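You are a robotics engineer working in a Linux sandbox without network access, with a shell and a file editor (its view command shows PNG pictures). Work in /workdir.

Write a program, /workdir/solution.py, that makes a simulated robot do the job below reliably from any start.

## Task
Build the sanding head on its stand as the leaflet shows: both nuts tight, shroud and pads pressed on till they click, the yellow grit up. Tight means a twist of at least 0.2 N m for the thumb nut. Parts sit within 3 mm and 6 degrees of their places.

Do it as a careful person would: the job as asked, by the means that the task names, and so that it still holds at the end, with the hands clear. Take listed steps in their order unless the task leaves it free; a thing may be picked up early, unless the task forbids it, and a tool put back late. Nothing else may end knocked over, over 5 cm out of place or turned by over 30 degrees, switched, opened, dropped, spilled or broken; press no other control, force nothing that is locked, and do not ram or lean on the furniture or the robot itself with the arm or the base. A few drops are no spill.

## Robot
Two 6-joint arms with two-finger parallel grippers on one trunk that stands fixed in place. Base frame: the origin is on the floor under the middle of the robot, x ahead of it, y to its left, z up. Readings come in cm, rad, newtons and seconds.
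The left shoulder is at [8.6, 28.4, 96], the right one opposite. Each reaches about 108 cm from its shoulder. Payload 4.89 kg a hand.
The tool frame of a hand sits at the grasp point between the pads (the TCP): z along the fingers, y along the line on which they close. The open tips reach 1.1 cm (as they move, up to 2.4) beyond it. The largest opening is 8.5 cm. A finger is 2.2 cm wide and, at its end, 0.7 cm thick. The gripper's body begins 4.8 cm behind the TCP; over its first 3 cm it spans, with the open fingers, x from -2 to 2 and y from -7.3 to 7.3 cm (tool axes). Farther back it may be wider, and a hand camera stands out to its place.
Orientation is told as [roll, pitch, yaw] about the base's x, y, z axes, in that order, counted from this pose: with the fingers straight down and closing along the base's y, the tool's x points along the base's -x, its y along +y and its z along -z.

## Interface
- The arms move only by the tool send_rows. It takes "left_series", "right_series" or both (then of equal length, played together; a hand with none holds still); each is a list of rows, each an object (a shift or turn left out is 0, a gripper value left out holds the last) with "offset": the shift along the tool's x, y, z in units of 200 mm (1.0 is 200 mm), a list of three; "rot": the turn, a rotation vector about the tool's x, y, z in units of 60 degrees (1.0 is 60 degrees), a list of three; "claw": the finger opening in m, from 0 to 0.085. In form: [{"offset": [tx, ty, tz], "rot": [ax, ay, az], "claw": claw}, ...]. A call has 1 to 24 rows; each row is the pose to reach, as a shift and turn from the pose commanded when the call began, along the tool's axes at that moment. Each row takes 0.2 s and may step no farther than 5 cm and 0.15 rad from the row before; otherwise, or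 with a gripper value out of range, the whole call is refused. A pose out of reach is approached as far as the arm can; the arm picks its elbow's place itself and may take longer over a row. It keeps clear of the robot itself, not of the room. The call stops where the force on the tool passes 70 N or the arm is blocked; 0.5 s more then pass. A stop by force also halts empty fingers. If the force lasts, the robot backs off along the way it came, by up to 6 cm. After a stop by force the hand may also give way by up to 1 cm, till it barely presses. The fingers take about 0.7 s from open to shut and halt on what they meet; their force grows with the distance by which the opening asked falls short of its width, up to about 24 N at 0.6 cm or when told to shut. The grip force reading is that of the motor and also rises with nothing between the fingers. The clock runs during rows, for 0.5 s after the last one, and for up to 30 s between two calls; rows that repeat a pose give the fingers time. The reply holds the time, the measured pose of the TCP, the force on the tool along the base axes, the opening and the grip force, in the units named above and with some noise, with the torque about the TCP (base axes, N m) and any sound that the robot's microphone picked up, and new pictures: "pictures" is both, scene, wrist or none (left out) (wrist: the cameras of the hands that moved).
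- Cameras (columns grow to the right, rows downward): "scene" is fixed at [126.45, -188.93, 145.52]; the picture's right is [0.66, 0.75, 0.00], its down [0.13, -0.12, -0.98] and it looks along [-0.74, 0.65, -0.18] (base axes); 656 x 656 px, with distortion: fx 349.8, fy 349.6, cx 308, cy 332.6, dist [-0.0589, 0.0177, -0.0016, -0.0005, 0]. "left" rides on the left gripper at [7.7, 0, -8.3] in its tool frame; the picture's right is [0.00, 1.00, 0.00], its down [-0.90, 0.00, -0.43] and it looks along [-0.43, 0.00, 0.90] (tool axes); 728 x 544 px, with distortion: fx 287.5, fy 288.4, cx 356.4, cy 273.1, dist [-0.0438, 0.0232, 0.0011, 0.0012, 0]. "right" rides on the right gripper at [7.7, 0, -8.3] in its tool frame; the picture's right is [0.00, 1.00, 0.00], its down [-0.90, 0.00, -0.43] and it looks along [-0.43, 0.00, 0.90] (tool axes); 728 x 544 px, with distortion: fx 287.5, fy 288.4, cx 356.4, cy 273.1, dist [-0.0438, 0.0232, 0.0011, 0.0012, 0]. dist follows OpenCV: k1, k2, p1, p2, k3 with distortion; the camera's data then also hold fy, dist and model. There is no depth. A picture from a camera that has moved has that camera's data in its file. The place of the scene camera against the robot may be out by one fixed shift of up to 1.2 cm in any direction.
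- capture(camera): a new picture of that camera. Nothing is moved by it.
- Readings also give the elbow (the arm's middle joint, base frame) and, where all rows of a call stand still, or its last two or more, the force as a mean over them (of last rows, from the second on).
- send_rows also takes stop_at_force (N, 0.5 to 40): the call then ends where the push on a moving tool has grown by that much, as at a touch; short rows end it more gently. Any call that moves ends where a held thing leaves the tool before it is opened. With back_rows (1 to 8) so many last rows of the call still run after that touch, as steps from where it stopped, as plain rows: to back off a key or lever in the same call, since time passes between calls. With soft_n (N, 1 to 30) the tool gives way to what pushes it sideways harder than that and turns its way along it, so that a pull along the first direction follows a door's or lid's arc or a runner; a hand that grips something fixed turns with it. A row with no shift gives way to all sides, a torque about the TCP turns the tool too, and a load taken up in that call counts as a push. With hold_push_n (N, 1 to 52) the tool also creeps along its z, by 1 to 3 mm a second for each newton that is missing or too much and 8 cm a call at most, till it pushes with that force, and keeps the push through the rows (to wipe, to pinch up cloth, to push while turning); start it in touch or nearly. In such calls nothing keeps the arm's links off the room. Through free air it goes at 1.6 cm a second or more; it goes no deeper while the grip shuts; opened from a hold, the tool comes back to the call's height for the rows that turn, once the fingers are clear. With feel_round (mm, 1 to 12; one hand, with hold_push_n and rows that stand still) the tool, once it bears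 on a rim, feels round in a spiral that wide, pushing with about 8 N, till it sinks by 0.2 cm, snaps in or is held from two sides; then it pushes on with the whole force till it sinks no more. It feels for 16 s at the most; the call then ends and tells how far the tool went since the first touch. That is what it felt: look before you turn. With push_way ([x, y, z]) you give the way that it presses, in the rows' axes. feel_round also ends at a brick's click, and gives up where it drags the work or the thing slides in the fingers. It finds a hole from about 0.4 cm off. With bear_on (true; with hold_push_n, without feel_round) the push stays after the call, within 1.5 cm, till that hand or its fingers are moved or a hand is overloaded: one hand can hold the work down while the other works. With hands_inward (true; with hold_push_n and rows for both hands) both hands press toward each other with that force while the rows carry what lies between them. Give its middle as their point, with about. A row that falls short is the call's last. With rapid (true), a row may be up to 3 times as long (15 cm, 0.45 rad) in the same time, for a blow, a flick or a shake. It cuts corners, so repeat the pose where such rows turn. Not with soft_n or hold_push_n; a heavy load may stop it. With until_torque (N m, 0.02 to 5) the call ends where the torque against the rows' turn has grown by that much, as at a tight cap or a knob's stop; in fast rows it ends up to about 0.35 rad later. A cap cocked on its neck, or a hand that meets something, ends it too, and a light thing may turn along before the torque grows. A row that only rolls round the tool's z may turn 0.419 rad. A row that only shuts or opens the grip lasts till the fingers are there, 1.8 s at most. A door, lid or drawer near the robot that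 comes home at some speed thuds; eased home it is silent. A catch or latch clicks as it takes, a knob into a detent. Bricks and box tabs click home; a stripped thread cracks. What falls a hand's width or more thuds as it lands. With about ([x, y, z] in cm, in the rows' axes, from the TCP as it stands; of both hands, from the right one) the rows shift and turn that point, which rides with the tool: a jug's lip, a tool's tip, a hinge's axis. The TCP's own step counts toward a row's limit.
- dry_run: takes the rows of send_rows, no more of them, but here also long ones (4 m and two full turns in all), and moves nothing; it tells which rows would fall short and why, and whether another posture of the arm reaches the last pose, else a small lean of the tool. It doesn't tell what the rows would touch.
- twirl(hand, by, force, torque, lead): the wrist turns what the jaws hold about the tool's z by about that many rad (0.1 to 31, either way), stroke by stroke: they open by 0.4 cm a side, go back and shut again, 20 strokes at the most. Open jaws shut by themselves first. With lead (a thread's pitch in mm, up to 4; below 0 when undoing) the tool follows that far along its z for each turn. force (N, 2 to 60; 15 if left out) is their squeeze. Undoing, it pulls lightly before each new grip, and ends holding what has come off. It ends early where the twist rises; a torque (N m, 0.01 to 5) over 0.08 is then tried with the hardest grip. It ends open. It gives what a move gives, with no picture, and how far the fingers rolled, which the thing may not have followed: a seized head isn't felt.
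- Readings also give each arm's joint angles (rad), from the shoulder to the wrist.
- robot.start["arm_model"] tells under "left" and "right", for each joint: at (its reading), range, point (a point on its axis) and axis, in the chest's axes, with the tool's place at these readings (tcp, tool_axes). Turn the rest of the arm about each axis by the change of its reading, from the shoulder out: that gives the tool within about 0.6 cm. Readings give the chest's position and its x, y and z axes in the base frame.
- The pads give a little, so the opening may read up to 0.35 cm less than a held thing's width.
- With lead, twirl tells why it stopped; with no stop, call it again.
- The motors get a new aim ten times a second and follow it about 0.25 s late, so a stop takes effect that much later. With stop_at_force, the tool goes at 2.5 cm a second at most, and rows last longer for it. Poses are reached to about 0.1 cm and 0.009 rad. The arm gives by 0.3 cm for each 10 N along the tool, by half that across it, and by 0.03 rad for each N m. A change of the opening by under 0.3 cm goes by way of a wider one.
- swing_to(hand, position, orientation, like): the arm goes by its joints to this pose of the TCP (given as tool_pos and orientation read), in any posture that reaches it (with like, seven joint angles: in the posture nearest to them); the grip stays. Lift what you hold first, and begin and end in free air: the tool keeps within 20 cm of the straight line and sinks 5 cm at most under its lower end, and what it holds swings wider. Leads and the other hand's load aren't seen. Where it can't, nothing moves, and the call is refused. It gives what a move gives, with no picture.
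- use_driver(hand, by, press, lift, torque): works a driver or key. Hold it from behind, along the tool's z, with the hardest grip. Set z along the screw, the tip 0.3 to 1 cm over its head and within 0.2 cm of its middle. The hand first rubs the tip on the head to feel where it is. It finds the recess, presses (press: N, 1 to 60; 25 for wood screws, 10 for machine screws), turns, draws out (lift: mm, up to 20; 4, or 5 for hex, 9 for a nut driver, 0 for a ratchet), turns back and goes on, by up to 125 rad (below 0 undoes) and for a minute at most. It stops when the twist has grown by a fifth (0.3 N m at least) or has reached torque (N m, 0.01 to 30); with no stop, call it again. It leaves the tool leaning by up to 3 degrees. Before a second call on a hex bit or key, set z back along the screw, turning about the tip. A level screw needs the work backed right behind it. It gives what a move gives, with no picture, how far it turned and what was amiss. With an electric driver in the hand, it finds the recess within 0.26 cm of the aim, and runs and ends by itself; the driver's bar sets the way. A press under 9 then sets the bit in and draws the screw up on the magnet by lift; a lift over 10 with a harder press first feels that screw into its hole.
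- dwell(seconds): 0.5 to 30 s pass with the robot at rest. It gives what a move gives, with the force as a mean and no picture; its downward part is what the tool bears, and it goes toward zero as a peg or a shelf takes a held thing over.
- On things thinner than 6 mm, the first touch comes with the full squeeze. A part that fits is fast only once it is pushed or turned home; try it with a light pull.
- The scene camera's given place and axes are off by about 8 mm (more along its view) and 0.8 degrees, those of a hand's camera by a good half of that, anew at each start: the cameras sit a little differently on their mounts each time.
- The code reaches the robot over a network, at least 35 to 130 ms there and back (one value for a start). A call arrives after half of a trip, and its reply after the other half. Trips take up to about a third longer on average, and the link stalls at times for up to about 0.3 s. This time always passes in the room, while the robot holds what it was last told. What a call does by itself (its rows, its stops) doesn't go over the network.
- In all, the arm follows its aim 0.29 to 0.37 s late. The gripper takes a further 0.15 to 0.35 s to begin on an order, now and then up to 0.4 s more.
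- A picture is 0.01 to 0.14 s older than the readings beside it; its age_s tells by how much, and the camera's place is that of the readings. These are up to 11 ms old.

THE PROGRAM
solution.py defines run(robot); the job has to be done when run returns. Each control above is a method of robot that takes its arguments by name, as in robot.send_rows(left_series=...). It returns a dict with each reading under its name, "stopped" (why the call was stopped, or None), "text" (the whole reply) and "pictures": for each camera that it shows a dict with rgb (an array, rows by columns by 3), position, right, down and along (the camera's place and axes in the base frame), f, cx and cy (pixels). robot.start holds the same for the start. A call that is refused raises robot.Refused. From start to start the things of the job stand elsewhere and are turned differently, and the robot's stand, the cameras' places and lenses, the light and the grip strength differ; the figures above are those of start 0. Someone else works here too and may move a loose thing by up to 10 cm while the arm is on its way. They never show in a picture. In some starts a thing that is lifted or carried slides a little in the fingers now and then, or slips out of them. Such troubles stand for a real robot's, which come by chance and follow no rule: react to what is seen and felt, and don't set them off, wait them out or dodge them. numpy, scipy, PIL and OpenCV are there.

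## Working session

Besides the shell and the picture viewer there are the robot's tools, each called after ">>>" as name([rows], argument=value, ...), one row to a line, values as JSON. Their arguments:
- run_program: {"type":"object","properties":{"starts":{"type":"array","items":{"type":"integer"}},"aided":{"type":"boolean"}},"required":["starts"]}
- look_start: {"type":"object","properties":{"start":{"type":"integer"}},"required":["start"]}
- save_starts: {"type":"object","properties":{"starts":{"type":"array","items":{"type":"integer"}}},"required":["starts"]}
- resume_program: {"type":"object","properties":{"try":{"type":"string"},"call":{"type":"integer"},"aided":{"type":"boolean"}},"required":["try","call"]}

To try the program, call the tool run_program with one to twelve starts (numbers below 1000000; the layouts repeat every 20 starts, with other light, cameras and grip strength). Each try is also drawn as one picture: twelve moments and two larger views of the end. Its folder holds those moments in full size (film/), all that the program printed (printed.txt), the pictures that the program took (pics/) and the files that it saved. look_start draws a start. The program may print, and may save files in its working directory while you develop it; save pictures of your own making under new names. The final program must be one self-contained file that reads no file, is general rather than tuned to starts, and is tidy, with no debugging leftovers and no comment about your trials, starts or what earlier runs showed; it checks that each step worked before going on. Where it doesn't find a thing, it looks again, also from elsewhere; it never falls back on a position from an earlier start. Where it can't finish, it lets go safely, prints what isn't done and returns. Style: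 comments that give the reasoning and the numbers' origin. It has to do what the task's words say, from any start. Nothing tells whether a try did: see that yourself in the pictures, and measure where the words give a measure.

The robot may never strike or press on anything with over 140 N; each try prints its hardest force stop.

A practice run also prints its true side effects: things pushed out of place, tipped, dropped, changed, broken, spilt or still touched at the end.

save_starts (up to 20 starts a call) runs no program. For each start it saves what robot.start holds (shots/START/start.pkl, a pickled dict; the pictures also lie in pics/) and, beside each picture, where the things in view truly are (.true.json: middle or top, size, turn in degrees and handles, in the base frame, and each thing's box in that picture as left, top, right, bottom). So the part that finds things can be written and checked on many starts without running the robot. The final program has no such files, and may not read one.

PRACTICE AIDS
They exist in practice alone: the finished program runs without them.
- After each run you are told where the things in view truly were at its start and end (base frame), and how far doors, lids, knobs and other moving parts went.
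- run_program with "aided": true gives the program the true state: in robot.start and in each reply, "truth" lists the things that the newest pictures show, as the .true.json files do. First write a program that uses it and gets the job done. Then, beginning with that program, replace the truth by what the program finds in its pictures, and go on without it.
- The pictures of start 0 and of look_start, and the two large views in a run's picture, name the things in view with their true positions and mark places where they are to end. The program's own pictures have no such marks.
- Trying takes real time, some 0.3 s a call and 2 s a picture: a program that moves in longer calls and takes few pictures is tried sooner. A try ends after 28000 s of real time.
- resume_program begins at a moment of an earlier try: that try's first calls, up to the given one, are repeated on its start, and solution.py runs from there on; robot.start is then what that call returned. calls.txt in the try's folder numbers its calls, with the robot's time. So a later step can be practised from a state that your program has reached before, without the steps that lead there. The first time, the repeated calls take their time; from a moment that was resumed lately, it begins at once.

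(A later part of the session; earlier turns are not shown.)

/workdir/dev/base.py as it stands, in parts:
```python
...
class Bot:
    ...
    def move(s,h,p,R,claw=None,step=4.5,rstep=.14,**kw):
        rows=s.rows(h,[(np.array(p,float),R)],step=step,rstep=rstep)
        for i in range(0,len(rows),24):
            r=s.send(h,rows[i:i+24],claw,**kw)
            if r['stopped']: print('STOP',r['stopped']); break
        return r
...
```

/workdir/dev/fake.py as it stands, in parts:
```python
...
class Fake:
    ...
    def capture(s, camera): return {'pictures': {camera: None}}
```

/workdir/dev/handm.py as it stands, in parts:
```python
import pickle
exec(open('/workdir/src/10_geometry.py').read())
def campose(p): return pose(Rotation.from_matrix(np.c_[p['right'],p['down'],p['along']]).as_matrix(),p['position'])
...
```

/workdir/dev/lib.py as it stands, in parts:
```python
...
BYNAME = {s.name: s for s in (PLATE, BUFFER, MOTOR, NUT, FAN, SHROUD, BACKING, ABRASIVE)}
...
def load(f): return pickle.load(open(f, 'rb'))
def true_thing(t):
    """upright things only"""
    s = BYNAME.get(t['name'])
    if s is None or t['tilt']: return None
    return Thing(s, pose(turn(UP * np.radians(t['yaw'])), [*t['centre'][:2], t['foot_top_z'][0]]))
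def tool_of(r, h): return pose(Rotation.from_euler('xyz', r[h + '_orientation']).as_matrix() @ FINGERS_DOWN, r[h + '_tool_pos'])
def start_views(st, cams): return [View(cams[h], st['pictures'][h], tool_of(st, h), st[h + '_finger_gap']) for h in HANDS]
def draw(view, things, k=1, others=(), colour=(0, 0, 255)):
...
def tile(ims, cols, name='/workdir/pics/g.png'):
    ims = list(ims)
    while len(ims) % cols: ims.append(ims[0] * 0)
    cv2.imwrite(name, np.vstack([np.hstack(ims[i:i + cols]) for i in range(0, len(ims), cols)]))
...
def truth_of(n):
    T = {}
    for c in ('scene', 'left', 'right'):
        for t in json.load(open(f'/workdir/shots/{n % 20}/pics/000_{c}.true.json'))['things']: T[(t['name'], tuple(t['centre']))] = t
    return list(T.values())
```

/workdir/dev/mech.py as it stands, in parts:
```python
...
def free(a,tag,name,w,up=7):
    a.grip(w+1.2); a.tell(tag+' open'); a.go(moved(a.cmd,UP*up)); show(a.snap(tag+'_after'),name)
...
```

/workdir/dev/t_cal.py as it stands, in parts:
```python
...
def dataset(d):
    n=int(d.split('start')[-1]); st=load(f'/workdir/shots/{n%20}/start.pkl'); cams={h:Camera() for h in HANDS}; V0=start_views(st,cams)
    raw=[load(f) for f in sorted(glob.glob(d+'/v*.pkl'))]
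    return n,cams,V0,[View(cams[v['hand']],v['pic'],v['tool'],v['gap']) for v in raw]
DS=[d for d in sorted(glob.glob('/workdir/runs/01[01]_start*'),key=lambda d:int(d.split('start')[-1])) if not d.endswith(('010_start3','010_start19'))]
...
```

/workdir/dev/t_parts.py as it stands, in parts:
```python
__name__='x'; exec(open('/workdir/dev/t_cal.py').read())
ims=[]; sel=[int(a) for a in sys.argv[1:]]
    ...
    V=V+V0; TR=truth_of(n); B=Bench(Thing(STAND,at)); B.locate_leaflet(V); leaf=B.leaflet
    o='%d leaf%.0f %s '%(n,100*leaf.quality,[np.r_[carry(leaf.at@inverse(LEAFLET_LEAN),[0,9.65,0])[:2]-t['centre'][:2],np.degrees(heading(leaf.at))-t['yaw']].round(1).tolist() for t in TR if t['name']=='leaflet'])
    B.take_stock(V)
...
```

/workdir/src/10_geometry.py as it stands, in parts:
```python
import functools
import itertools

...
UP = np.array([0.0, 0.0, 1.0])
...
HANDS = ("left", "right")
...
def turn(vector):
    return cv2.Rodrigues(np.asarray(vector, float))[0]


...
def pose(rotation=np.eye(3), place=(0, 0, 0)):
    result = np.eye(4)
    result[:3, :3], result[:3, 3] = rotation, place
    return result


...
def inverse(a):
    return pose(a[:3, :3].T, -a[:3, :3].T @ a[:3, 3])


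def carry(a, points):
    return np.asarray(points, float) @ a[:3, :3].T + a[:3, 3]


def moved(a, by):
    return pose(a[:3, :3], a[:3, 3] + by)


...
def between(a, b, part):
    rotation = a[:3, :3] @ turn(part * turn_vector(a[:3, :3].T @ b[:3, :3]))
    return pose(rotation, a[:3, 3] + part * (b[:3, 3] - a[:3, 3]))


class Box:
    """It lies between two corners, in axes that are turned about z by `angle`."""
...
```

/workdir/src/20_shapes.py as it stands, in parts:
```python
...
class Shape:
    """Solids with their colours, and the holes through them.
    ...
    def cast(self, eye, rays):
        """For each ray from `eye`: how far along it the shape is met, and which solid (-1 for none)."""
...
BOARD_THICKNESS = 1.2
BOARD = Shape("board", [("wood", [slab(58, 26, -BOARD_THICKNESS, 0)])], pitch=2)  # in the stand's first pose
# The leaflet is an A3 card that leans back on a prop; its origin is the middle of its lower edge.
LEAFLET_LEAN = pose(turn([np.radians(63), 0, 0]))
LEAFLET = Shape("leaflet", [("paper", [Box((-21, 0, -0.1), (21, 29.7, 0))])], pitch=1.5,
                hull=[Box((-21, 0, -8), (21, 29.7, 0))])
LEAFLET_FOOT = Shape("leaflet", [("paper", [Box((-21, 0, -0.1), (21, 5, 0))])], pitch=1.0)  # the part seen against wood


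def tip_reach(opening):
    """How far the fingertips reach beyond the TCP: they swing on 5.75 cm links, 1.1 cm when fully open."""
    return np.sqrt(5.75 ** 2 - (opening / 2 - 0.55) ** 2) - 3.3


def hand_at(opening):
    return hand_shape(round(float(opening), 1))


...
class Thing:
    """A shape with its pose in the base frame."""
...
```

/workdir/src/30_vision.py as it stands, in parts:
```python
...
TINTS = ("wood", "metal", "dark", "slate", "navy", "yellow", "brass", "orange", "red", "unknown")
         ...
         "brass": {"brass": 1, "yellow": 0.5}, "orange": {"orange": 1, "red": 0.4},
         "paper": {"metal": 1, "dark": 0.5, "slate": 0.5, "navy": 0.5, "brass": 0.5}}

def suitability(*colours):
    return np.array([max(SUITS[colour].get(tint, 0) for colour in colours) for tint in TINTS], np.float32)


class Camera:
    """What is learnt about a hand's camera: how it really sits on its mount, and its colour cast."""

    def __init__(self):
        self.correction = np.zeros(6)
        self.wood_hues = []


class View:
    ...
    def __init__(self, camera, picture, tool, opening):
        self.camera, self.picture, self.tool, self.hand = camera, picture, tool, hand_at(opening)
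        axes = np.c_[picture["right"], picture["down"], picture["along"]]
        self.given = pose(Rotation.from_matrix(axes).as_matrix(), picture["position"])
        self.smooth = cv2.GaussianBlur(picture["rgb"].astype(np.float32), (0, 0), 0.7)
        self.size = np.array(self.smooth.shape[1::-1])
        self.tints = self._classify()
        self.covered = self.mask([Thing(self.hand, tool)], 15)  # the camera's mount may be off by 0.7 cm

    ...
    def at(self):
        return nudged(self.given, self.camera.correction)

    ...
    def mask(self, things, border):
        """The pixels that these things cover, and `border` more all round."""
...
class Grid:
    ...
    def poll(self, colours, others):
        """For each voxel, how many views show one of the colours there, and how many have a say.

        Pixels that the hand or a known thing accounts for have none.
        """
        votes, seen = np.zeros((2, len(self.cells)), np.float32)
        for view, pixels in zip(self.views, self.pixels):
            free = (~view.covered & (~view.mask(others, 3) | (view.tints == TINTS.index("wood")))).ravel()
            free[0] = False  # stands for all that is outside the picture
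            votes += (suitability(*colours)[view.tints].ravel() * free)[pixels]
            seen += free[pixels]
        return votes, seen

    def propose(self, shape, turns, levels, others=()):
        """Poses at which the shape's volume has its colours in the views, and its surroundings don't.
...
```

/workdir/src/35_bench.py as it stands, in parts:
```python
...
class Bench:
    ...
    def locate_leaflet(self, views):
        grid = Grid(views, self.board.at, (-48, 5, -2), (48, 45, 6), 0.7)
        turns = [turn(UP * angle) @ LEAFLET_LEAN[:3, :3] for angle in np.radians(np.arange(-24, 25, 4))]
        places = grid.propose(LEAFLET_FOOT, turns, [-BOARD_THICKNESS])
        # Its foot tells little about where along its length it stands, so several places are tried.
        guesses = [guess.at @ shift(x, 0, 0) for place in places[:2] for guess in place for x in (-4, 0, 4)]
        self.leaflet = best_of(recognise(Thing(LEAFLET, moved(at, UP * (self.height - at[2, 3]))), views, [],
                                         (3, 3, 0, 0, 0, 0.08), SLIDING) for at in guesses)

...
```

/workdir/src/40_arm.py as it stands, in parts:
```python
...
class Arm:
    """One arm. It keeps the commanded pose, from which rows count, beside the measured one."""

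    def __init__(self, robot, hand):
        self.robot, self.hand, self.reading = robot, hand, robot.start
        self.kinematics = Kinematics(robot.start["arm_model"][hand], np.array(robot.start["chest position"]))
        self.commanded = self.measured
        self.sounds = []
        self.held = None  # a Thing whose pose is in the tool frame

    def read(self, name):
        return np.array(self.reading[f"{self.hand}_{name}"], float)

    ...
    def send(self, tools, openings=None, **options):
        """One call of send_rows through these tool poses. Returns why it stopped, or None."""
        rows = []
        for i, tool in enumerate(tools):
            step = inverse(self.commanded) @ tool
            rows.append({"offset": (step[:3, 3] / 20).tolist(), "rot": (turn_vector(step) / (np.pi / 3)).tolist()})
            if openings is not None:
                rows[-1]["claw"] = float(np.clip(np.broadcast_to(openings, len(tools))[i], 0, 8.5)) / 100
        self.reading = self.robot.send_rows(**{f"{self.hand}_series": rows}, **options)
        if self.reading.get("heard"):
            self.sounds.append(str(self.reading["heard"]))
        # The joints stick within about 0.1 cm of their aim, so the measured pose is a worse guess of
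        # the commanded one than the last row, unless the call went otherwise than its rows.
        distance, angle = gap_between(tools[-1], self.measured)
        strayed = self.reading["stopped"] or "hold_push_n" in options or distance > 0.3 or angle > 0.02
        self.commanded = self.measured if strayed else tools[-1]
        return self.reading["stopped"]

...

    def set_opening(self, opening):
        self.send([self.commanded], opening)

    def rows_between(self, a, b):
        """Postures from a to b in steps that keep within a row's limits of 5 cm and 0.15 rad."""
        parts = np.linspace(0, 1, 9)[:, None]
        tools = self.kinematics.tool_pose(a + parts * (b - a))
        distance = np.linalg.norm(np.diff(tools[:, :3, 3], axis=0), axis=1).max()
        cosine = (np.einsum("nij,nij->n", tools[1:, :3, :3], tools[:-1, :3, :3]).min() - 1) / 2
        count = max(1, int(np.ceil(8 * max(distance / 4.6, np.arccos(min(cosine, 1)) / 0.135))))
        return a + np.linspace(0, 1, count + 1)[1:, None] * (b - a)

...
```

```bash
cd /workdir; grep -v "^   err" runs/009_start6/printed.txt | grep -A60 "fan gripped" | sed -e "s/'stopped': //; s/the force on the tool changed by as much as was asked[^']*/FORCE/" | cut -c1-260 | head -64; sed -n '/def run/,$p' runs/009_start6/solution.py
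```

```text
fan gripped t=590.4 [76.87, 4.29, 77.5] [0.003, -0.005, -0.719] F [-0.7, 0.7, 0.9] T [0.03, 0.0, 0.03] gap 4.47 36.0 {}
fan lifted t=591.7 [76.99, 4.31, 83.7] [0.003, -0.005, -0.719] F [-0.4, -0.3, 0.0] T [-0.02, -0.03, -0.01] gap 4.47 35.9 {}
   TRUE dust fan [59.0, 8.8, 92.8] -14.0 1 [92.1, 93.5] {}
fan down t=604.0 [58.99, 8.73, 92.89] [0.002, 0.005, -0.787] F [0.2, -1.2, -0.1] T [0.0, -0.04, -0.03] gap 4.42 35.2 {'stopped in row 20 (left hand): FORCE'}
   short 1.9048495918525532 lat [-0.01  0.03]
fan down t=605.4 [58.99, 8.72, 92.86] [0.002, 0.005, -0.789] F [-0.2, 0.3, 0.1] T [0.02, -0.01, -0.01] gap 4.42 34.7 {'stopped in row 4 (left hand): FORCE'}
   short 1.874849591852552 lat [-0.01  0.02]
fan down t=610.7 [59.09, 8.67, 90.98] [-0.002, -0.002, -0.789] F [-0.4, -0.5, 0.8] T [-0.01, 0.0, 0.0] gap 4.4 34.1 {'stopped in row 22 (left hand): FORCE'}
   short -0.005150408147443386 lat [ 0.09 -0.03]
   TRUE dust fan [59.1, 8.7, 89.3] -11.0 2 [88.6, 90.1] {}
fan open t=612.3 [59.09, 8.67, 90.99] [-0.002, -0.001, -0.787] F [0.9, -0.5, -0.4] T [-0.03, 0.02, -0.03] gap 5.78 0.1 {}
   TRUE dust fan [59.1, 8.7, 89.2] -10.0 0 [88.6, 89.9] {}
shroud gripped t=628.5 [84.96, -1.27, 77.91] [0.0, 0.0, 0.0] F [0.9, 0.3, 3.1] T [0.02, 0.04, -0.01] gap 5.91 35.2 {}
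shroud lifted t=629.8 [84.99, -1.14, 83.89] [0.0, 0.0, 0.0] F [0.5, -0.5, -0.1] T [0.0, -0.01, -0.04] gap 5.91 35.4 {}
   TRUE dust shroud [59.3, 8.7, 93.4] 55.0 0 [92.1, 94.7] {}
shroud down t=647.6 [59.04, 8.66, 91.14] [0.0, 0.0, 0.791] F [-0.1, -1.7, -1.9] T [-0.03, -0.01, 0.0] gap 5.91 35.6 {'stopped in row 16 (right hand): FORCE'}
   short 0.3380772785440058 lat [ 0.04 -0.04]
shroud down t=649.3 [59.02, 8.6, 90.73] [0.002, -0.002, 0.782] F [0.3, -1.0, -0.2] T [-0.02, 0.03, 0.01] gap 5.91 35.2 {}
   short -0.07192272145599077 lat [ 0.02 -0.1 ]
   TRUE dust shroud [59.1, 8.7, 89.3] 54.0 0 [88.0, 90.6] {}
push 8 t=651.5 [59.04, 8.61, 90.52] [0.002, -0.002, 0.782] F [-1.3, -1.3, 6.7] T [0.0, 0.07, -0.02] gap 5.91 35.9 {'heard': 'snap'}
   TRUE dust shroud [59.1, 8.7, 89.1] 54.0 0 [87.8, 90.4] {}
push 15 t=653.6 [59.05, 8.61, 90.52] [0.003, -0.002, 0.78] F [-1.9, -2.3, 14.0] T [0.02, 0.14, -0.01] gap 5.91 35.4 {}
   TRUE dust shroud [59.1, 8.7, 89.1] 54.0 0 [87.8, 90.4] {}
push 25 t=655.6 [59.06, 8.62, 90.51] [0.002, -0.005, 0.78] F [-4.6, -4.1, 24.2] T [-0.07, 0.14, -0.08] gap 5.91 36.0 {}
   TRUE dust shroud [59.1, 8.7, 89.1] 54.0 0 [87.8, 90.4] {}
push 35 t=657.7 [59.16, 8.69, 89.27] [0.0, -0.01, 0.777] F [-1.3, 0.3, 21.8] T [-0.02, 0.02, -0.16] gap 5.85 35.3 {}
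   TRUE dust shroud [59.1, 8.7, 89.1] 55.0 0 [87.8, 90.4] {}
shroud open t=660.0 [59.16, 8.69, 89.28] [0.0, -0.01, 0.777] F [-0.9, -0.1, 1.2] T [0.03, -0.01, -0.01] gap 7.25 0.1 {}
   TRUE dust shroud [59.1, 8.7, 89.1] 55.0 0 [87.8, 90.4] {}
back gripped t=672.9 [73.44, -5.84, 77.51] [0.003, -0.003, -0.791] F [-0.1, 0.4, -0.6] T [0.02, 0.0, 0.01] gap 5.82 35.7 {}
back lifted t=674.1 [73.43, -5.85, 83.59] [0.003, -0.003, -0.791] F [0.6, -0.3, -0.3] T [-0.03, -0.01, 0.01] gap 5.82 35.3 {}
   TRUE backing pad [59.0, 8.7, 92.8] -45.0 0 [92.0, 93.6] {}
back down t=684.7 [59.11, 8.64, 93.68] [-0.003, 0.0, -0.782] F [2.4, -0.8, -0.7] T [-0.01, -0.02, 0.03] gap 5.82 35.3 {'stopped in row 10 (right hand): FORCE'}
   short 0.7321432946392292 lat [ 0.11 -0.06]
back down t=687.5 [58.96, 8.65, 93.07] [0.003, -0.009, -0.789] F [2.3, 0.0, 0.4] T [0.0, -0.06, 0.04] gap 5.82 35.4 {'stopped in row 9 (right hand): FORCE'}
   short 0.12214329463921558 lat [-0.04 -0.05]
back down t=688.8 [58.93, 8.68, 93.09] [0.002, 0.0, -0.79] F [3.4, -0.9, 2.0] T [-0.08, -0.12, 0.04] gap 5.82 35.8 {}
   short 0.14214329463922581 lat [-0.07 -0.02]
back down t=690.4 [58.99, 8.69, 92.93] [0.003, -0.002, -0.784] F [2.5, -2.4, -0.1] T [-0.08, -0.11, 0.02] gap 5.82 35.9 {'stopped in row 3 (right hand): FORCE', 'heard': 'snap'}
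   short -0.017856705360770775 lat [-0.01 -0.01]
   TRUE backing pad [58.9, 8.8, 91.4] -45.0 1 [90.6, 92.2] {}
push 8 t=692.4 [59.03, 8.65, 92.91] [0.004, 0.003, -0.785] F [2.9, -3.8, 7.0] T [-0.09, -0.14, 0.0] gap 5.82 35.2 {}
   TRUE backing pad [59.0, 8.7, 91.4] -45.0 0 [90.6, 92.1] {}
push 15 t=694.5 [59.01, 8.67, 92.91] [0.004, 0.003, -0.785] F [4.9, -4.2, 15.9] T [-0.21, -0.01, 0.0] gap 5.82 36.1 {}
   TRUE backing pad [59.0, 8.7, 91.4] -45.0 0 [90.6, 92.1] {}
push 25 t=696.6 [59.03, 8.66, 92.9] [0.004, 0.005, -0.785] F [3.6, -6.0, 24.3] T [-0.15, 0.08, 0.04] gap 5.82 36.2 {}
   TRUE backing pad [59.0, 8.7, 91.4] -45.0 0 [90.6, 92.1] {}
push 35 t=698.7 [59.01, 8.73, 92.44] [0.007, 0.005, -0.785] F [0.1, -5.2, 29.8] T [-0.18, 0.04, 0.04] gap 5.82 35.7 {}
   TRUE backing pad [59.0, 8.7, 91.3] -45.0 0 [90.6, 92.1] {}
back open t=701.2 [59.01, 8.73, 92.45] [0.007, 0.005, -0.785] F [0.2, 0.7, 0.5] T [0.03, 0.01, -0.02] gap 7.06 0.2 {}
   TRUE backing pad [59.0, 8.7, 91.3] -45.0 0 [90.6, 92.1] {}
abr gripped t=712.6 [67.49, -11.8, 78.07] [-0.001, 0.001, -0.785] F [0.3, -0.5, 0.2] T [0.0, -0.03, 0.0] gap 5.82 35.7 {}
abr lifted t=713.9 [67.45, -11.73, 84.13] [-0.001, 0.001, -0.785] F [-1.2, 0.2, -0.2] T [-0.01, -0.01, 0.01] gap 5.82 35.7 {}
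   TRUE abrasive pad [59.0, 8.7, 93.4] -45.0 3 [92.8, 94.0] {}
abr down t=724.5 [59.12, 8.55, 94.19] [0.005, -0.005, -0.783] F [-1.2, 2.2, 2.0] T [0.1, 0.07, 0.05] gap 5.82 35.7 {}
   short -0.05785670536077703 lat [ 0.12 -0.15]
   TRUE abrasive pad [59.1, 8.6, 92.7] -45.0 2 [92.1, 93.4] {}
push 8 t=726.5 [59.18, 8.53, 94.15] [0.012, -0.001, -0.785] F [-0.7, -0.3, 7.3] T [0.29, -0.02, -0.03] gap 5.82 35.9 {}
   TRUE abrasive pad [59.2, 8.5, 92.7] -45.0 2 [92.1, 93.3] {}
push 15 t=728.6 [59.13, 8.65, 94.1] [0.018, -0.002, -0.786] F [-3.0, 1.0, 13.4] T [0.38, -0.14, -0.01] gap 5.82 35.6 {'heard': 'snap'}
def run(robot):
    L=A(robot,'left'); R=A(robot,'right'); L.tell('start')
    L.rows([L.cmd]*4,hold_push_n=3); L.tell('push')
    tighten(L,tool_down(Y,L.now()[:3,3]),16); L.snap('done1')
    P=tool_down(Y,[54.35,13.25,83.6+.7+tip(2.5)]); L.over(P,99,3.6); L.go(L.creep(P,[4,2])); L.grip(0); L.tell('nut0')
    tighten(L,L.now(),2); show(L.snap('done0'),'air motor')
    S=np.array([59.0,8.7,75.2])
    pick(L,'fan',[76.75,4.17,75.2],np.radians(-11-30),4.55,.2,99)
    put2(L,'fan','dust fan',S+UP*13.4,Y,4.55,.2,3.1,100,force=4); free(L,'fan','dust fan',4.55)
    L.over(tool_down(0,[45,45,100]),105)
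    pick(R,'shroud',[85.1,-1.35,75.2],np.radians(0),6,.8,95)
    put2(R,'shroud','dust shroud',S+UP*12.9,Y+np.pi/2,6,.8,3.6,101,force=4)
    for f in (8,15,25,35):
        R.rows([R.cmd]*6,hold_push_n=f); R.tell('push %d'%f); show(R.snap('shroud_p'),'dust shroud')
        if 'click' in R.last['text']: print(R.last['text'][-300:]); break
    free(R,'shroud','dust shroud',6)
    pick(R,'back',[73.52,-5.7,75.2],Y,5.8,.3,101)
    put2(R,'back','backing pad',S+UP*15.5,Y,5.8,.3,1,101,force=4)
    for f in (8,15,25,35):
        R.rows([R.cmd]*6,hold_push_n=f); R.tell('push %d'%f); show(R.snap('back_p'),'backing pad')
        if 'click' in R.last['text']: break
    free(R,'back','backing pad',5.8)
    pick(R,'abr',[67.5,-11.7,76],Y,5.8,.1,101)
    put2(R,'abr','abrasive pad',S+UP*17,Y,5.8,.1,.3,101,force=4)
    for f in (8,15,25,35):
        R.rows([R.cmd]*6,hold_push_n=f); R.tell('push %d'%f); show(R.snap('abr_p'),'abrasive pad')
        if 'click' in R.last['text']: break
    free(R,'abr','abrasive pad',5.8)
```

```bash
cd /workdir; grep -v "^   err" runs/008_start6/printed.txt | grep -E "slow|dwell|TRUE thumb" | cut -c1-230 | tail -14; python3 - <<'EOF'
exec(open('/workdir/dev/lib.py').read())
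import collections
for n in (0,15,19):
    T=truth_of(n); S=true_thing([t for t in T if t['name']=='wrist stand'][0]).at
    print(n,[(t['name'],carry(inverse(S),t['centre']).round(0).tolist(),t['size']) for t in T if t['name'] not in BYNAME and np.linalg.norm(carry(inverse(S),t['centre'])[:2])<62 and t['centre'][2]>70][:9])
EOF
```

```text
   TRUE thumb nut [54.4, 13.4, 84.5] -100.0 0 [83.7, 85.3] {}
   TRUE thumb nut [62.0, 23.2, 76.0] -166.0 0 [75.2, 76.8] {}
   TRUE thumb nut [54.3, 13.2, 84.5] -119.0 1 [83.7, 85.3] {}
   TRUE thumb nut [62.0, 23.2, 76.0] -166.0 0 [75.2, 76.8] {}
   TRUE thumb nut [54.3, 13.2, 84.5] -125.0 1 [83.7, 85.3] {}
   TRUE thumb nut [62.0, 23.2, 76.0] -166.0 0 [75.2, 76.8] {}
   TRUE thumb nut [54.3, 13.2, 84.4] -125.0 0 [83.6, 85.2] {}
   TRUE thumb nut [63.6, 4.3, 86.3] -152.0 1 [85.4, 87.1] {}
   TRUE thumb nut [63.6, 4.1, 84.9] -152.0 0 [84.1, 85.7] {}
0 [('leaflet', [-4.0, 29.0, 12.0], [42.0, 19.3, 26.5]), ('sanding head kit board', [0.0, -0.0, -0.0], [58.0, 26.0, 2.0])]
15 [('leaflet', [-2.0, 29.0, 12.0], [42.0, 19.3, 26.5]), ('sanding head kit board', [-0.0, -0.0, -0.0], [58.0, 26.0, 2.0])]
19 [('plain stile', [50.0, 22.0, -0.0], [28.0, 4.6, 1.8]), ('door rail', [42.0, 18.0, -0.0], [20.0, 4.6, 1.8]), ('drilled hinge stile', [58.0, 22.0, -0.0], [28.0, 4.6, 1.8]), ('cup hinge', [42.0, 34.0, 2.0], [5.0, 2.8, 6.2]), ('door rail', [35.0, 18.0, -0.0], [20.0, 4.6, 1.8])]
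```

```bash
cd /workdir; tail -9 runs/009_start6/printed.txt | cut -c1-260; grep -E "slow|dwell" runs/009_start6/printed.txt | cut -c1-330 | tail -12; python3 - <<'EOF'
exec(open('/workdir/dev/lib.py').read())
ims=[cv2.resize(load(f'/workdir/runs/009_start6/{n}.pkl')['pic']['rgb'][60:440,170:550,::-1],None,fx=1.1,fy=1.1) for n in ('back_above','back_after','abr_grip','abr_above','abr_in','abr_after')]
tile(ims,3)
EOF
```

```text
   TRUE abrasive pad [59.2, 8.5, 92.7] -45.0 2 [92.1, 93.3] {}
push 15 t=728.6 [59.13, 8.65, 94.1] [0.018, -0.002, -0.786] F [-3.0, 1.0, 13.4] T [0.38, -0.14, -0.01] gap 5.82 35.6 {'heard': 'snap'}
   TRUE abrasive pad [59.1, 8.6, 92.6] -45.0 1 [92.1, 93.2] {}
push 25 t=730.7 [59.08, 8.66, 94.01] [0.01, -0.004, -0.785] F [-5.5, 1.9, 24.3] T [0.12, 0.09, 0.0] gap 5.82 35.3 {}
   TRUE abrasive pad [59.1, 8.7, 92.6] -45.0 0 [92.1, 93.1] {}
push 35 t=732.7 [59.08, 8.67, 93.88] [0.009, -0.005, -0.784] F [-6.0, 1.7, 33.8] T [-0.06, 0.23, 0.01] gap 5.82 36.4 {}
   TRUE abrasive pad [59.1, 8.7, 92.6] -45.0 0 [92.1, 93.1] {}
abr open t=735.2 [59.07, 8.67, 93.88] [0.007, -0.005, -0.784] F [0.4, 0.5, 0.5] T [0.02, 0.02, -0.01] gap 7.01 0.0 {'heard': 'pop'}
   TRUE abrasive pad [59.1, 8.7, 92.6] -45.0 0 [92.1, 93.1] {}
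slow t=490.8 [63.61, 4.16, 86.29] [0.002, 0.002, -0.072] F [0.7, 1.6, -0.6] T [0.02, -0.02, -0.08] gap 2.58 35.3 {'stopped': 'stopped in row 3 (left hand): the torque grew by the amount asked; the commanded pose is now the measured one'}
dwell t=492.0 [63.6, 4.15, 86.29] [0.004, 0.002, -0.054] F [2.0, 3.3, -0.2] T [-0.01, 0.0, -0.06] gap 2.58 35.9 {}
slow t=525.3 [54.32, 13.22, 86.68] [0.004, 0.0, -1.573] F [-0.7, -0.3, -0.3] T [-0.03, 0.01, 0.01] gap 2.57 35.6 {}
slow t=531.1 [54.33, 13.26, 86.64] [0.004, 0.007, -1.578] F [-0.8, 2.1, 0.2] T [0.02, 0.05, 0.02] gap 2.57 35.9 {}
slow t=537.0 [54.32, 13.25, 86.59] [0.006, 0.002, -1.574] F [0.0, -0.1, 0.3] T [0.01, 0.02, 0.01] gap 2.57 35.7 {}
slow t=542.9 [54.33, 13.27, 86.57] [0.0, 0.002, -1.574] F [-0.3, 0.9, -0.1] T [-0.02, -0.02, 0.0] gap 2.57 36.1 {}
slow t=548.8 [54.33, 13.27, 86.54] [0.002, 0.0, -1.576] F [-0.3, 0.4, -0.8] T [-0.03, 0.0, 0.05] gap 2.57 36.0 {}
slow t=555.0 [54.37, 13.21, 86.53] [0.003, 0.0, -1.567] F [1.2, 1.0, -0.2] T [-0.01, -0.02, 0.2] gap 2.48 36.2 {}
slow t=560.5 [54.39, 13.33, 86.5] [0.005, 0.0, -0.49] F [-0.7, -1.1, 0.6] T [-0.01, 0.01, -0.17] gap 2.48 36.1 {'stopped': 'stopped in row 4 (left hand): the torque grew by the amount asked; the commanded pose is now the measured one'}
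dwell t=561.7 [54.4, 13.34, 86.5] [0.005, 0.0, -0.485] F [-0.1, -0.5, -0.4] T [-0.01, 0.06, -0.16] gap 2.48 35.8 {}
slow t=569.4 [54.39, 13.31, 86.48] [0.004, 0.0, -0.063] F [0.1, -1.5, 0.2] T [-0.05, 0.03, -0.12] gap 2.6 35.7 {'stopped': 'stopped in row 3 (left hand): the torque grew by the amount asked; the commanded pose is now the measured one'}
dwell t=570.6 [54.4, 13.32, 86.48] [0.003, 0.0, -0.054] F [-1.0, -2.1, 0.6] T [-0.07, 0.01, -0.07] gap 2.56 36.2 {}
```

View /workdir/pics/g.png

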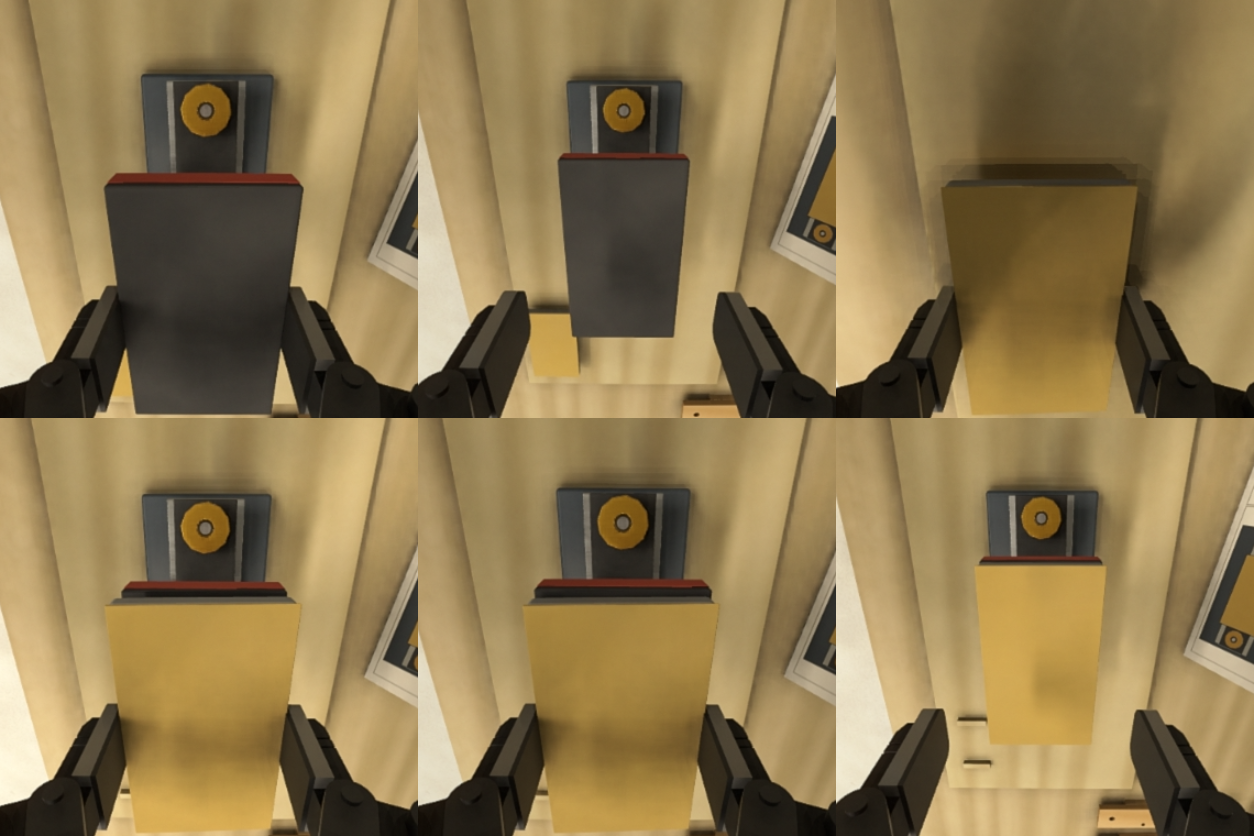

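```bash
cd /workdir; python3 - <<'EOF'
p='src/10_geometry.py'; s=open(p).read()
s=s.replace("import functools\n","import collections\nimport functools\n")
open(p,'w').write(s)

p='src/20_shapes.py'; s=open(p).read()
a=s.index('# The leaflet is an A3'); b=s.index('def tip_reach')
s=s[:a]+'''# The leaflet is an A3 card that leans back on a prop; its origin is the middle of its lower edge.
LEAFLET_LEAN = pose(turn([np.radians(60), 0, 0]), (0, 0, 0.6))  # from the bench's top
LEAFLET = Shape("leaflet", [("paper", [Box((-21, 0, -0.1), (21, 29.7, 0))])], pitch=1.5,
                hull=[Box((-21, 0, -0.7), (21, 30, 0)), Box((-21, 8, -8), (21, 26, 0))])
LEAFLET_FOOT = Shape("leaflet", [("paper", [Box((-21, 0, -0.1), (21, 5, 0))])], pitch=1.0)  # the part seen against wood


'''+s[b:]
open(p,'w').write(s)

p='src/30_vision.py'; s=open(p).read()
s=s.replace('''"paper": {"metal": 1, "dark": 0.5, "slate": 0.5, "navy": 0.5, "brass": 0.5}}''','''"paper": {**dict.fromkeys(TINTS[1:], 0.4), "metal": 1}}''')
a=s.index('class Camera:'); b=s.index('        self.smooth = ')
s=s[:a]+'''def camera_pose(picture):
    axes = np.c_[picture["right"], picture["down"], picture["along"]]
    return pose(Rotation.from_matrix(axes).as_matrix(), picture["position"])


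class Camera:
    """A hand's camera: its mount as given, and what is learnt about its true seat and its colour cast."""

    def __init__(self, picture, tool):
        self.mount = inverse(tool) @ camera_pose(picture)
        self.correction = np.zeros(6)
        self.wood_hues = []


class View:
    """A picture with the state of the hand that took it."""

    def __init__(self, camera, picture, opening):
        self.camera, self.picture, self.hand = camera, picture, hand_at(opening)
        self.given = camera_pose(picture)
        self.tool = self.given @ inverse(camera.mount)
'''+s[b:]
s=s.replace("self.mask([Thing(self.hand, tool)], 15)","self.mask([Thing(self.hand, self.tool)], 15)")
s=s.replace('''        Pixels that the hand or a known thing accounts for have none.
''','''        Pixels that the hand covers have none, nor have those that a known thing accounts for.
''')
s=s.replace('''            free = (~view.covered & (~view.mask(others, 3) | (view.tints == TINTS.index("wood")))).ravel()
''','''            free = ~view.covered.ravel()
            for thing in others:
                taken = np.flatnonzero(view.mask([thing], 3))
                free[taken[suitability(*thing.shape.colours)[view.tints.flat[taken]] > 0]] = False
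''')
open(p,'w').write(s)

p='src/35_bench.py'; s=open(p).read()
s=s.replace("Thing(LEAFLET, moved(at, UP * (self.height - at[2, 3])))","Thing(LEAFLET, moved(at, UP * (foot - at[2, 3])))")
s=s.replace('''        places = grid.propose(LEAFLET_FOOT, turns, [-BOARD_THICKNESS])
''','''        foot = self.height + LEAFLET_LEAN[2, 3]
        places = grid.propose(LEAFLET_FOOT, turns, [foot - self.board.at[2, 3]])
''')
open(p,'w').write(s)

p='src/40_arm.py'; s=open(p).read()
a=s.index('        # The joints stick within'); b=s.index('        return self.reading["stopped"]')
s=s[:a]+'''        # The joints stick up to 0.1 cm off their aim, and more after a long move. Counting the next
        # rows from near the measured pose takes most of that out without chasing its scatter.
        self.commanded = between(tools[-1], self.measured, 1 if self.reading["stopped"] else 0.7)
'''+s[b:]
s=s.replace('''        self.held = None  # a Thing whose pose is in the tool frame
''','''        self.held = None  # a Thing whose pose is in the tool frame
        self.camera = Camera(robot.start["pictures"][hand], self.measured)
''')
s=s.replace('''    def set_opening(self, opening):
        self.send([self.commanded], opening)
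''','''    def set_opening(self, opening):
        self.send([self.commanded], opening)

    def rest(self):
        """Stand still for a moment. Returns the mean force on the tool."""
        self.send([self.commanded] * 3)
        return self.read("mean force")

    def look(self):
        return View(self.camera, self.robot.capture(camera=self.hand)["pictures"][self.hand], self.opening)
''')
s=s.replace('''"""One arm. It keeps the commanded pose, from which rows count, beside the measured one."""''','''"""One arm. Beside the measured pose it keeps the commanded one, from which rows count."""''')
open(p,'w').write(s)

p='dev/lib.py'; s=open(p).read()
s=s.replace("def start_views(st, cams): return [View(cams[h], st['pictures'][h], tool_of(st, h), st[h + '_finger_gap']) for h in HANDS]","def cameras_of(st): return {h: Camera(st['pictures'][h], tool_of(st, h)) for h in HANDS}\ndef start_views(st, cams): return [View(cams[h], st['pictures'][h], st[h + '_finger_gap']) for h in HANDS]")
open(p,'w').write(s)
p='dev/t_cal.py'; s=open(p).read()
s=s.replace("cams={h:Camera() for h in HANDS}","cams=cameras_of(st)").replace("v['pic'],v['tool'],v['gap']","v['pic'],v['gap']")
open(p,'w').write(s)
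p='dev/t_parts.py'; s=open(p).read()
s=s.replace("inverse(LEAFLET_LEAN),[0,9.65,0]","inverse(LEAFLET_LEAN),[0,9.4,0]")
open(p,'w').write(s)
EOF
grep -n "mean force" -r runs/00[5-9]*/printed.txt | head -2 | cut -c1-300; python3 - <<'EOF'
exec(open('/workdir/dev/lib.py').read())
st=load('/workdir/shots/0/start.pkl'); print(st['arm_model']['left']['range']); print(cameras_of(st)['left'].mount, st['pictures']['left']['position'], st['pictures']['left']['right'])
EOF
sed -n '/^def find_stand/,/^class Bench/p' src/35_bench.py; (bash dev/par.sh dev/t_parts.py > /tmp/w/parts.txt 2>&1 &)
```

```text
runs/007_start6/printed.txt:35:left_mean force: [-0.08, -0.11, -0.1]
runs/007_start6/printed.txt:44:right_mean force: [-0.03, 0.03, 0.16]
[[-2.96706, 2.96706], [-1.65806, 1.95477], [0.0, 0.0], [0.03491, 2.86234], [-1.15192, 4.76475], [-2.96706, 2.96706], [-3.05433, 3.05433]]
[[-0.    -0.903 -0.43   7.77 ]
 [ 1.    -0.001  0.001  0.   ]
 [-0.001 -0.43   0.903 -8.32 ]
 [ 0.     0.     0.     1.   ]] [ 50.52  38.2  114.96] [0.    1.    0.001]
def find_stand(views):
    """The stand anywhere within reach, on a bench of any usual height, or None."""
    grid = Grid(views, np.eye(4), (20, -60, 60), (110, 60, 96), 1.0)
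    places = grid.propose(STAND, rest_turns(STAND)[:12], np.arange(62, 90, 2))
    stand = best_of(settle(guess, views, [], (5, 5, 5, 1e-4, 1e-4, 0.5)) for place in places[:4] for guess in place)
    if stand is None or stand.quality < 0.2:  # the cameras aren't calibrated yet
        return None
    if stand.at[:2, 1] @ stand.at[:2, 3] < 0:  # let its y point away from the robot
        stand.at = stand.at @ spin(np.pi)
    return stand


class Bench:
```

```bash
cd /workdir; sleep 200; cat /tmp/w/parts.txt
```

```text
0 leaf75 [[-0.2, -0.2, -0.4]] abr78 shr60 buf81 buf82 nut53 nut35 mot65 pla60 bac88 fan73   36s
1 leaf64 [[-0.2, -0.2, -0.2]] abr88 shr58 buf77 buf81 nut53 nut48 mot56 pla63 bac80 fan63   29s
2 leaf72 [[-0.2, -0.1, -0.2]] abr87 shr56 buf83 buf79 nut68 nut73 mot70 pla72 bac90 fan55   33s
3 leaf76 [[-0.2, -0.2, 0.3]] abr81 shr54 buf75 buf60 nut73 nut69 mot69 pla63 bac79 fan67   30s
4 leaf73 [[-0.1, -0.1, 0.2]] abr85 shr73 buf76 buf84 nut59 nut58 mot74 pla57 bac87 fan72   30s
8 leaf71 [[-0.0, -0.0, 0.0]] abr82 shr71 buf83 buf79 nut57 nut35 mot70 pla49 bac81 fan62   34s
9 leaf64 [[-0.2, -0.1, -0.3]] abr83 shr57 buf59 buf71 nut53 nut46 mot70 pla69 bac82 fan68   34s
10 leaf66 [[-0.2, -0.2, -0.1]] abr86 shr45 buf76 BAD e0.4 t0/0 buf66 BAD e0.3 t0/0 nut69 nut65 mot59 pla64 bac78 fan66 BAD e0.4 t0/0   36s
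14 leaf69 [[-0.2, -0.1, -0.1]] abr81 shr49 buf81 buf77 nut54 nut50 mot68 pla65 bac85 fan65   33s
15 leaf75 [[-0.2, -0.1, -0.3]] abr80 shr71 buf80 buf82 nut74 nut52 mot67 pla65 bac85 fan79   32s
16 leaf62 [[-0.1, -0.2, -0.3]] abr75 shr60 buf73 buf80 nut75 nut41 BAD e0.2 t64/56 mot63 pla70 bac85 fan63   29s
17 leaf63 [[-0.1, -0.1, 0.2]] abr77 shr71 buf75 buf68 nut61 nut56 mot49 pla64 bac81 fan74   32s
18 leaf72 [[-0.1, -0.1, -0.5]] abr89 shr53 buf78 buf78 nut59 nut46 mot58 pla66 bac84 fan60   34s
19 leaf63 [] abr86 shr53 buf82 buf71 nut70 nut66 mot66 pla79 bac77 fan57 BAD e0.3 t1/0   34s
```

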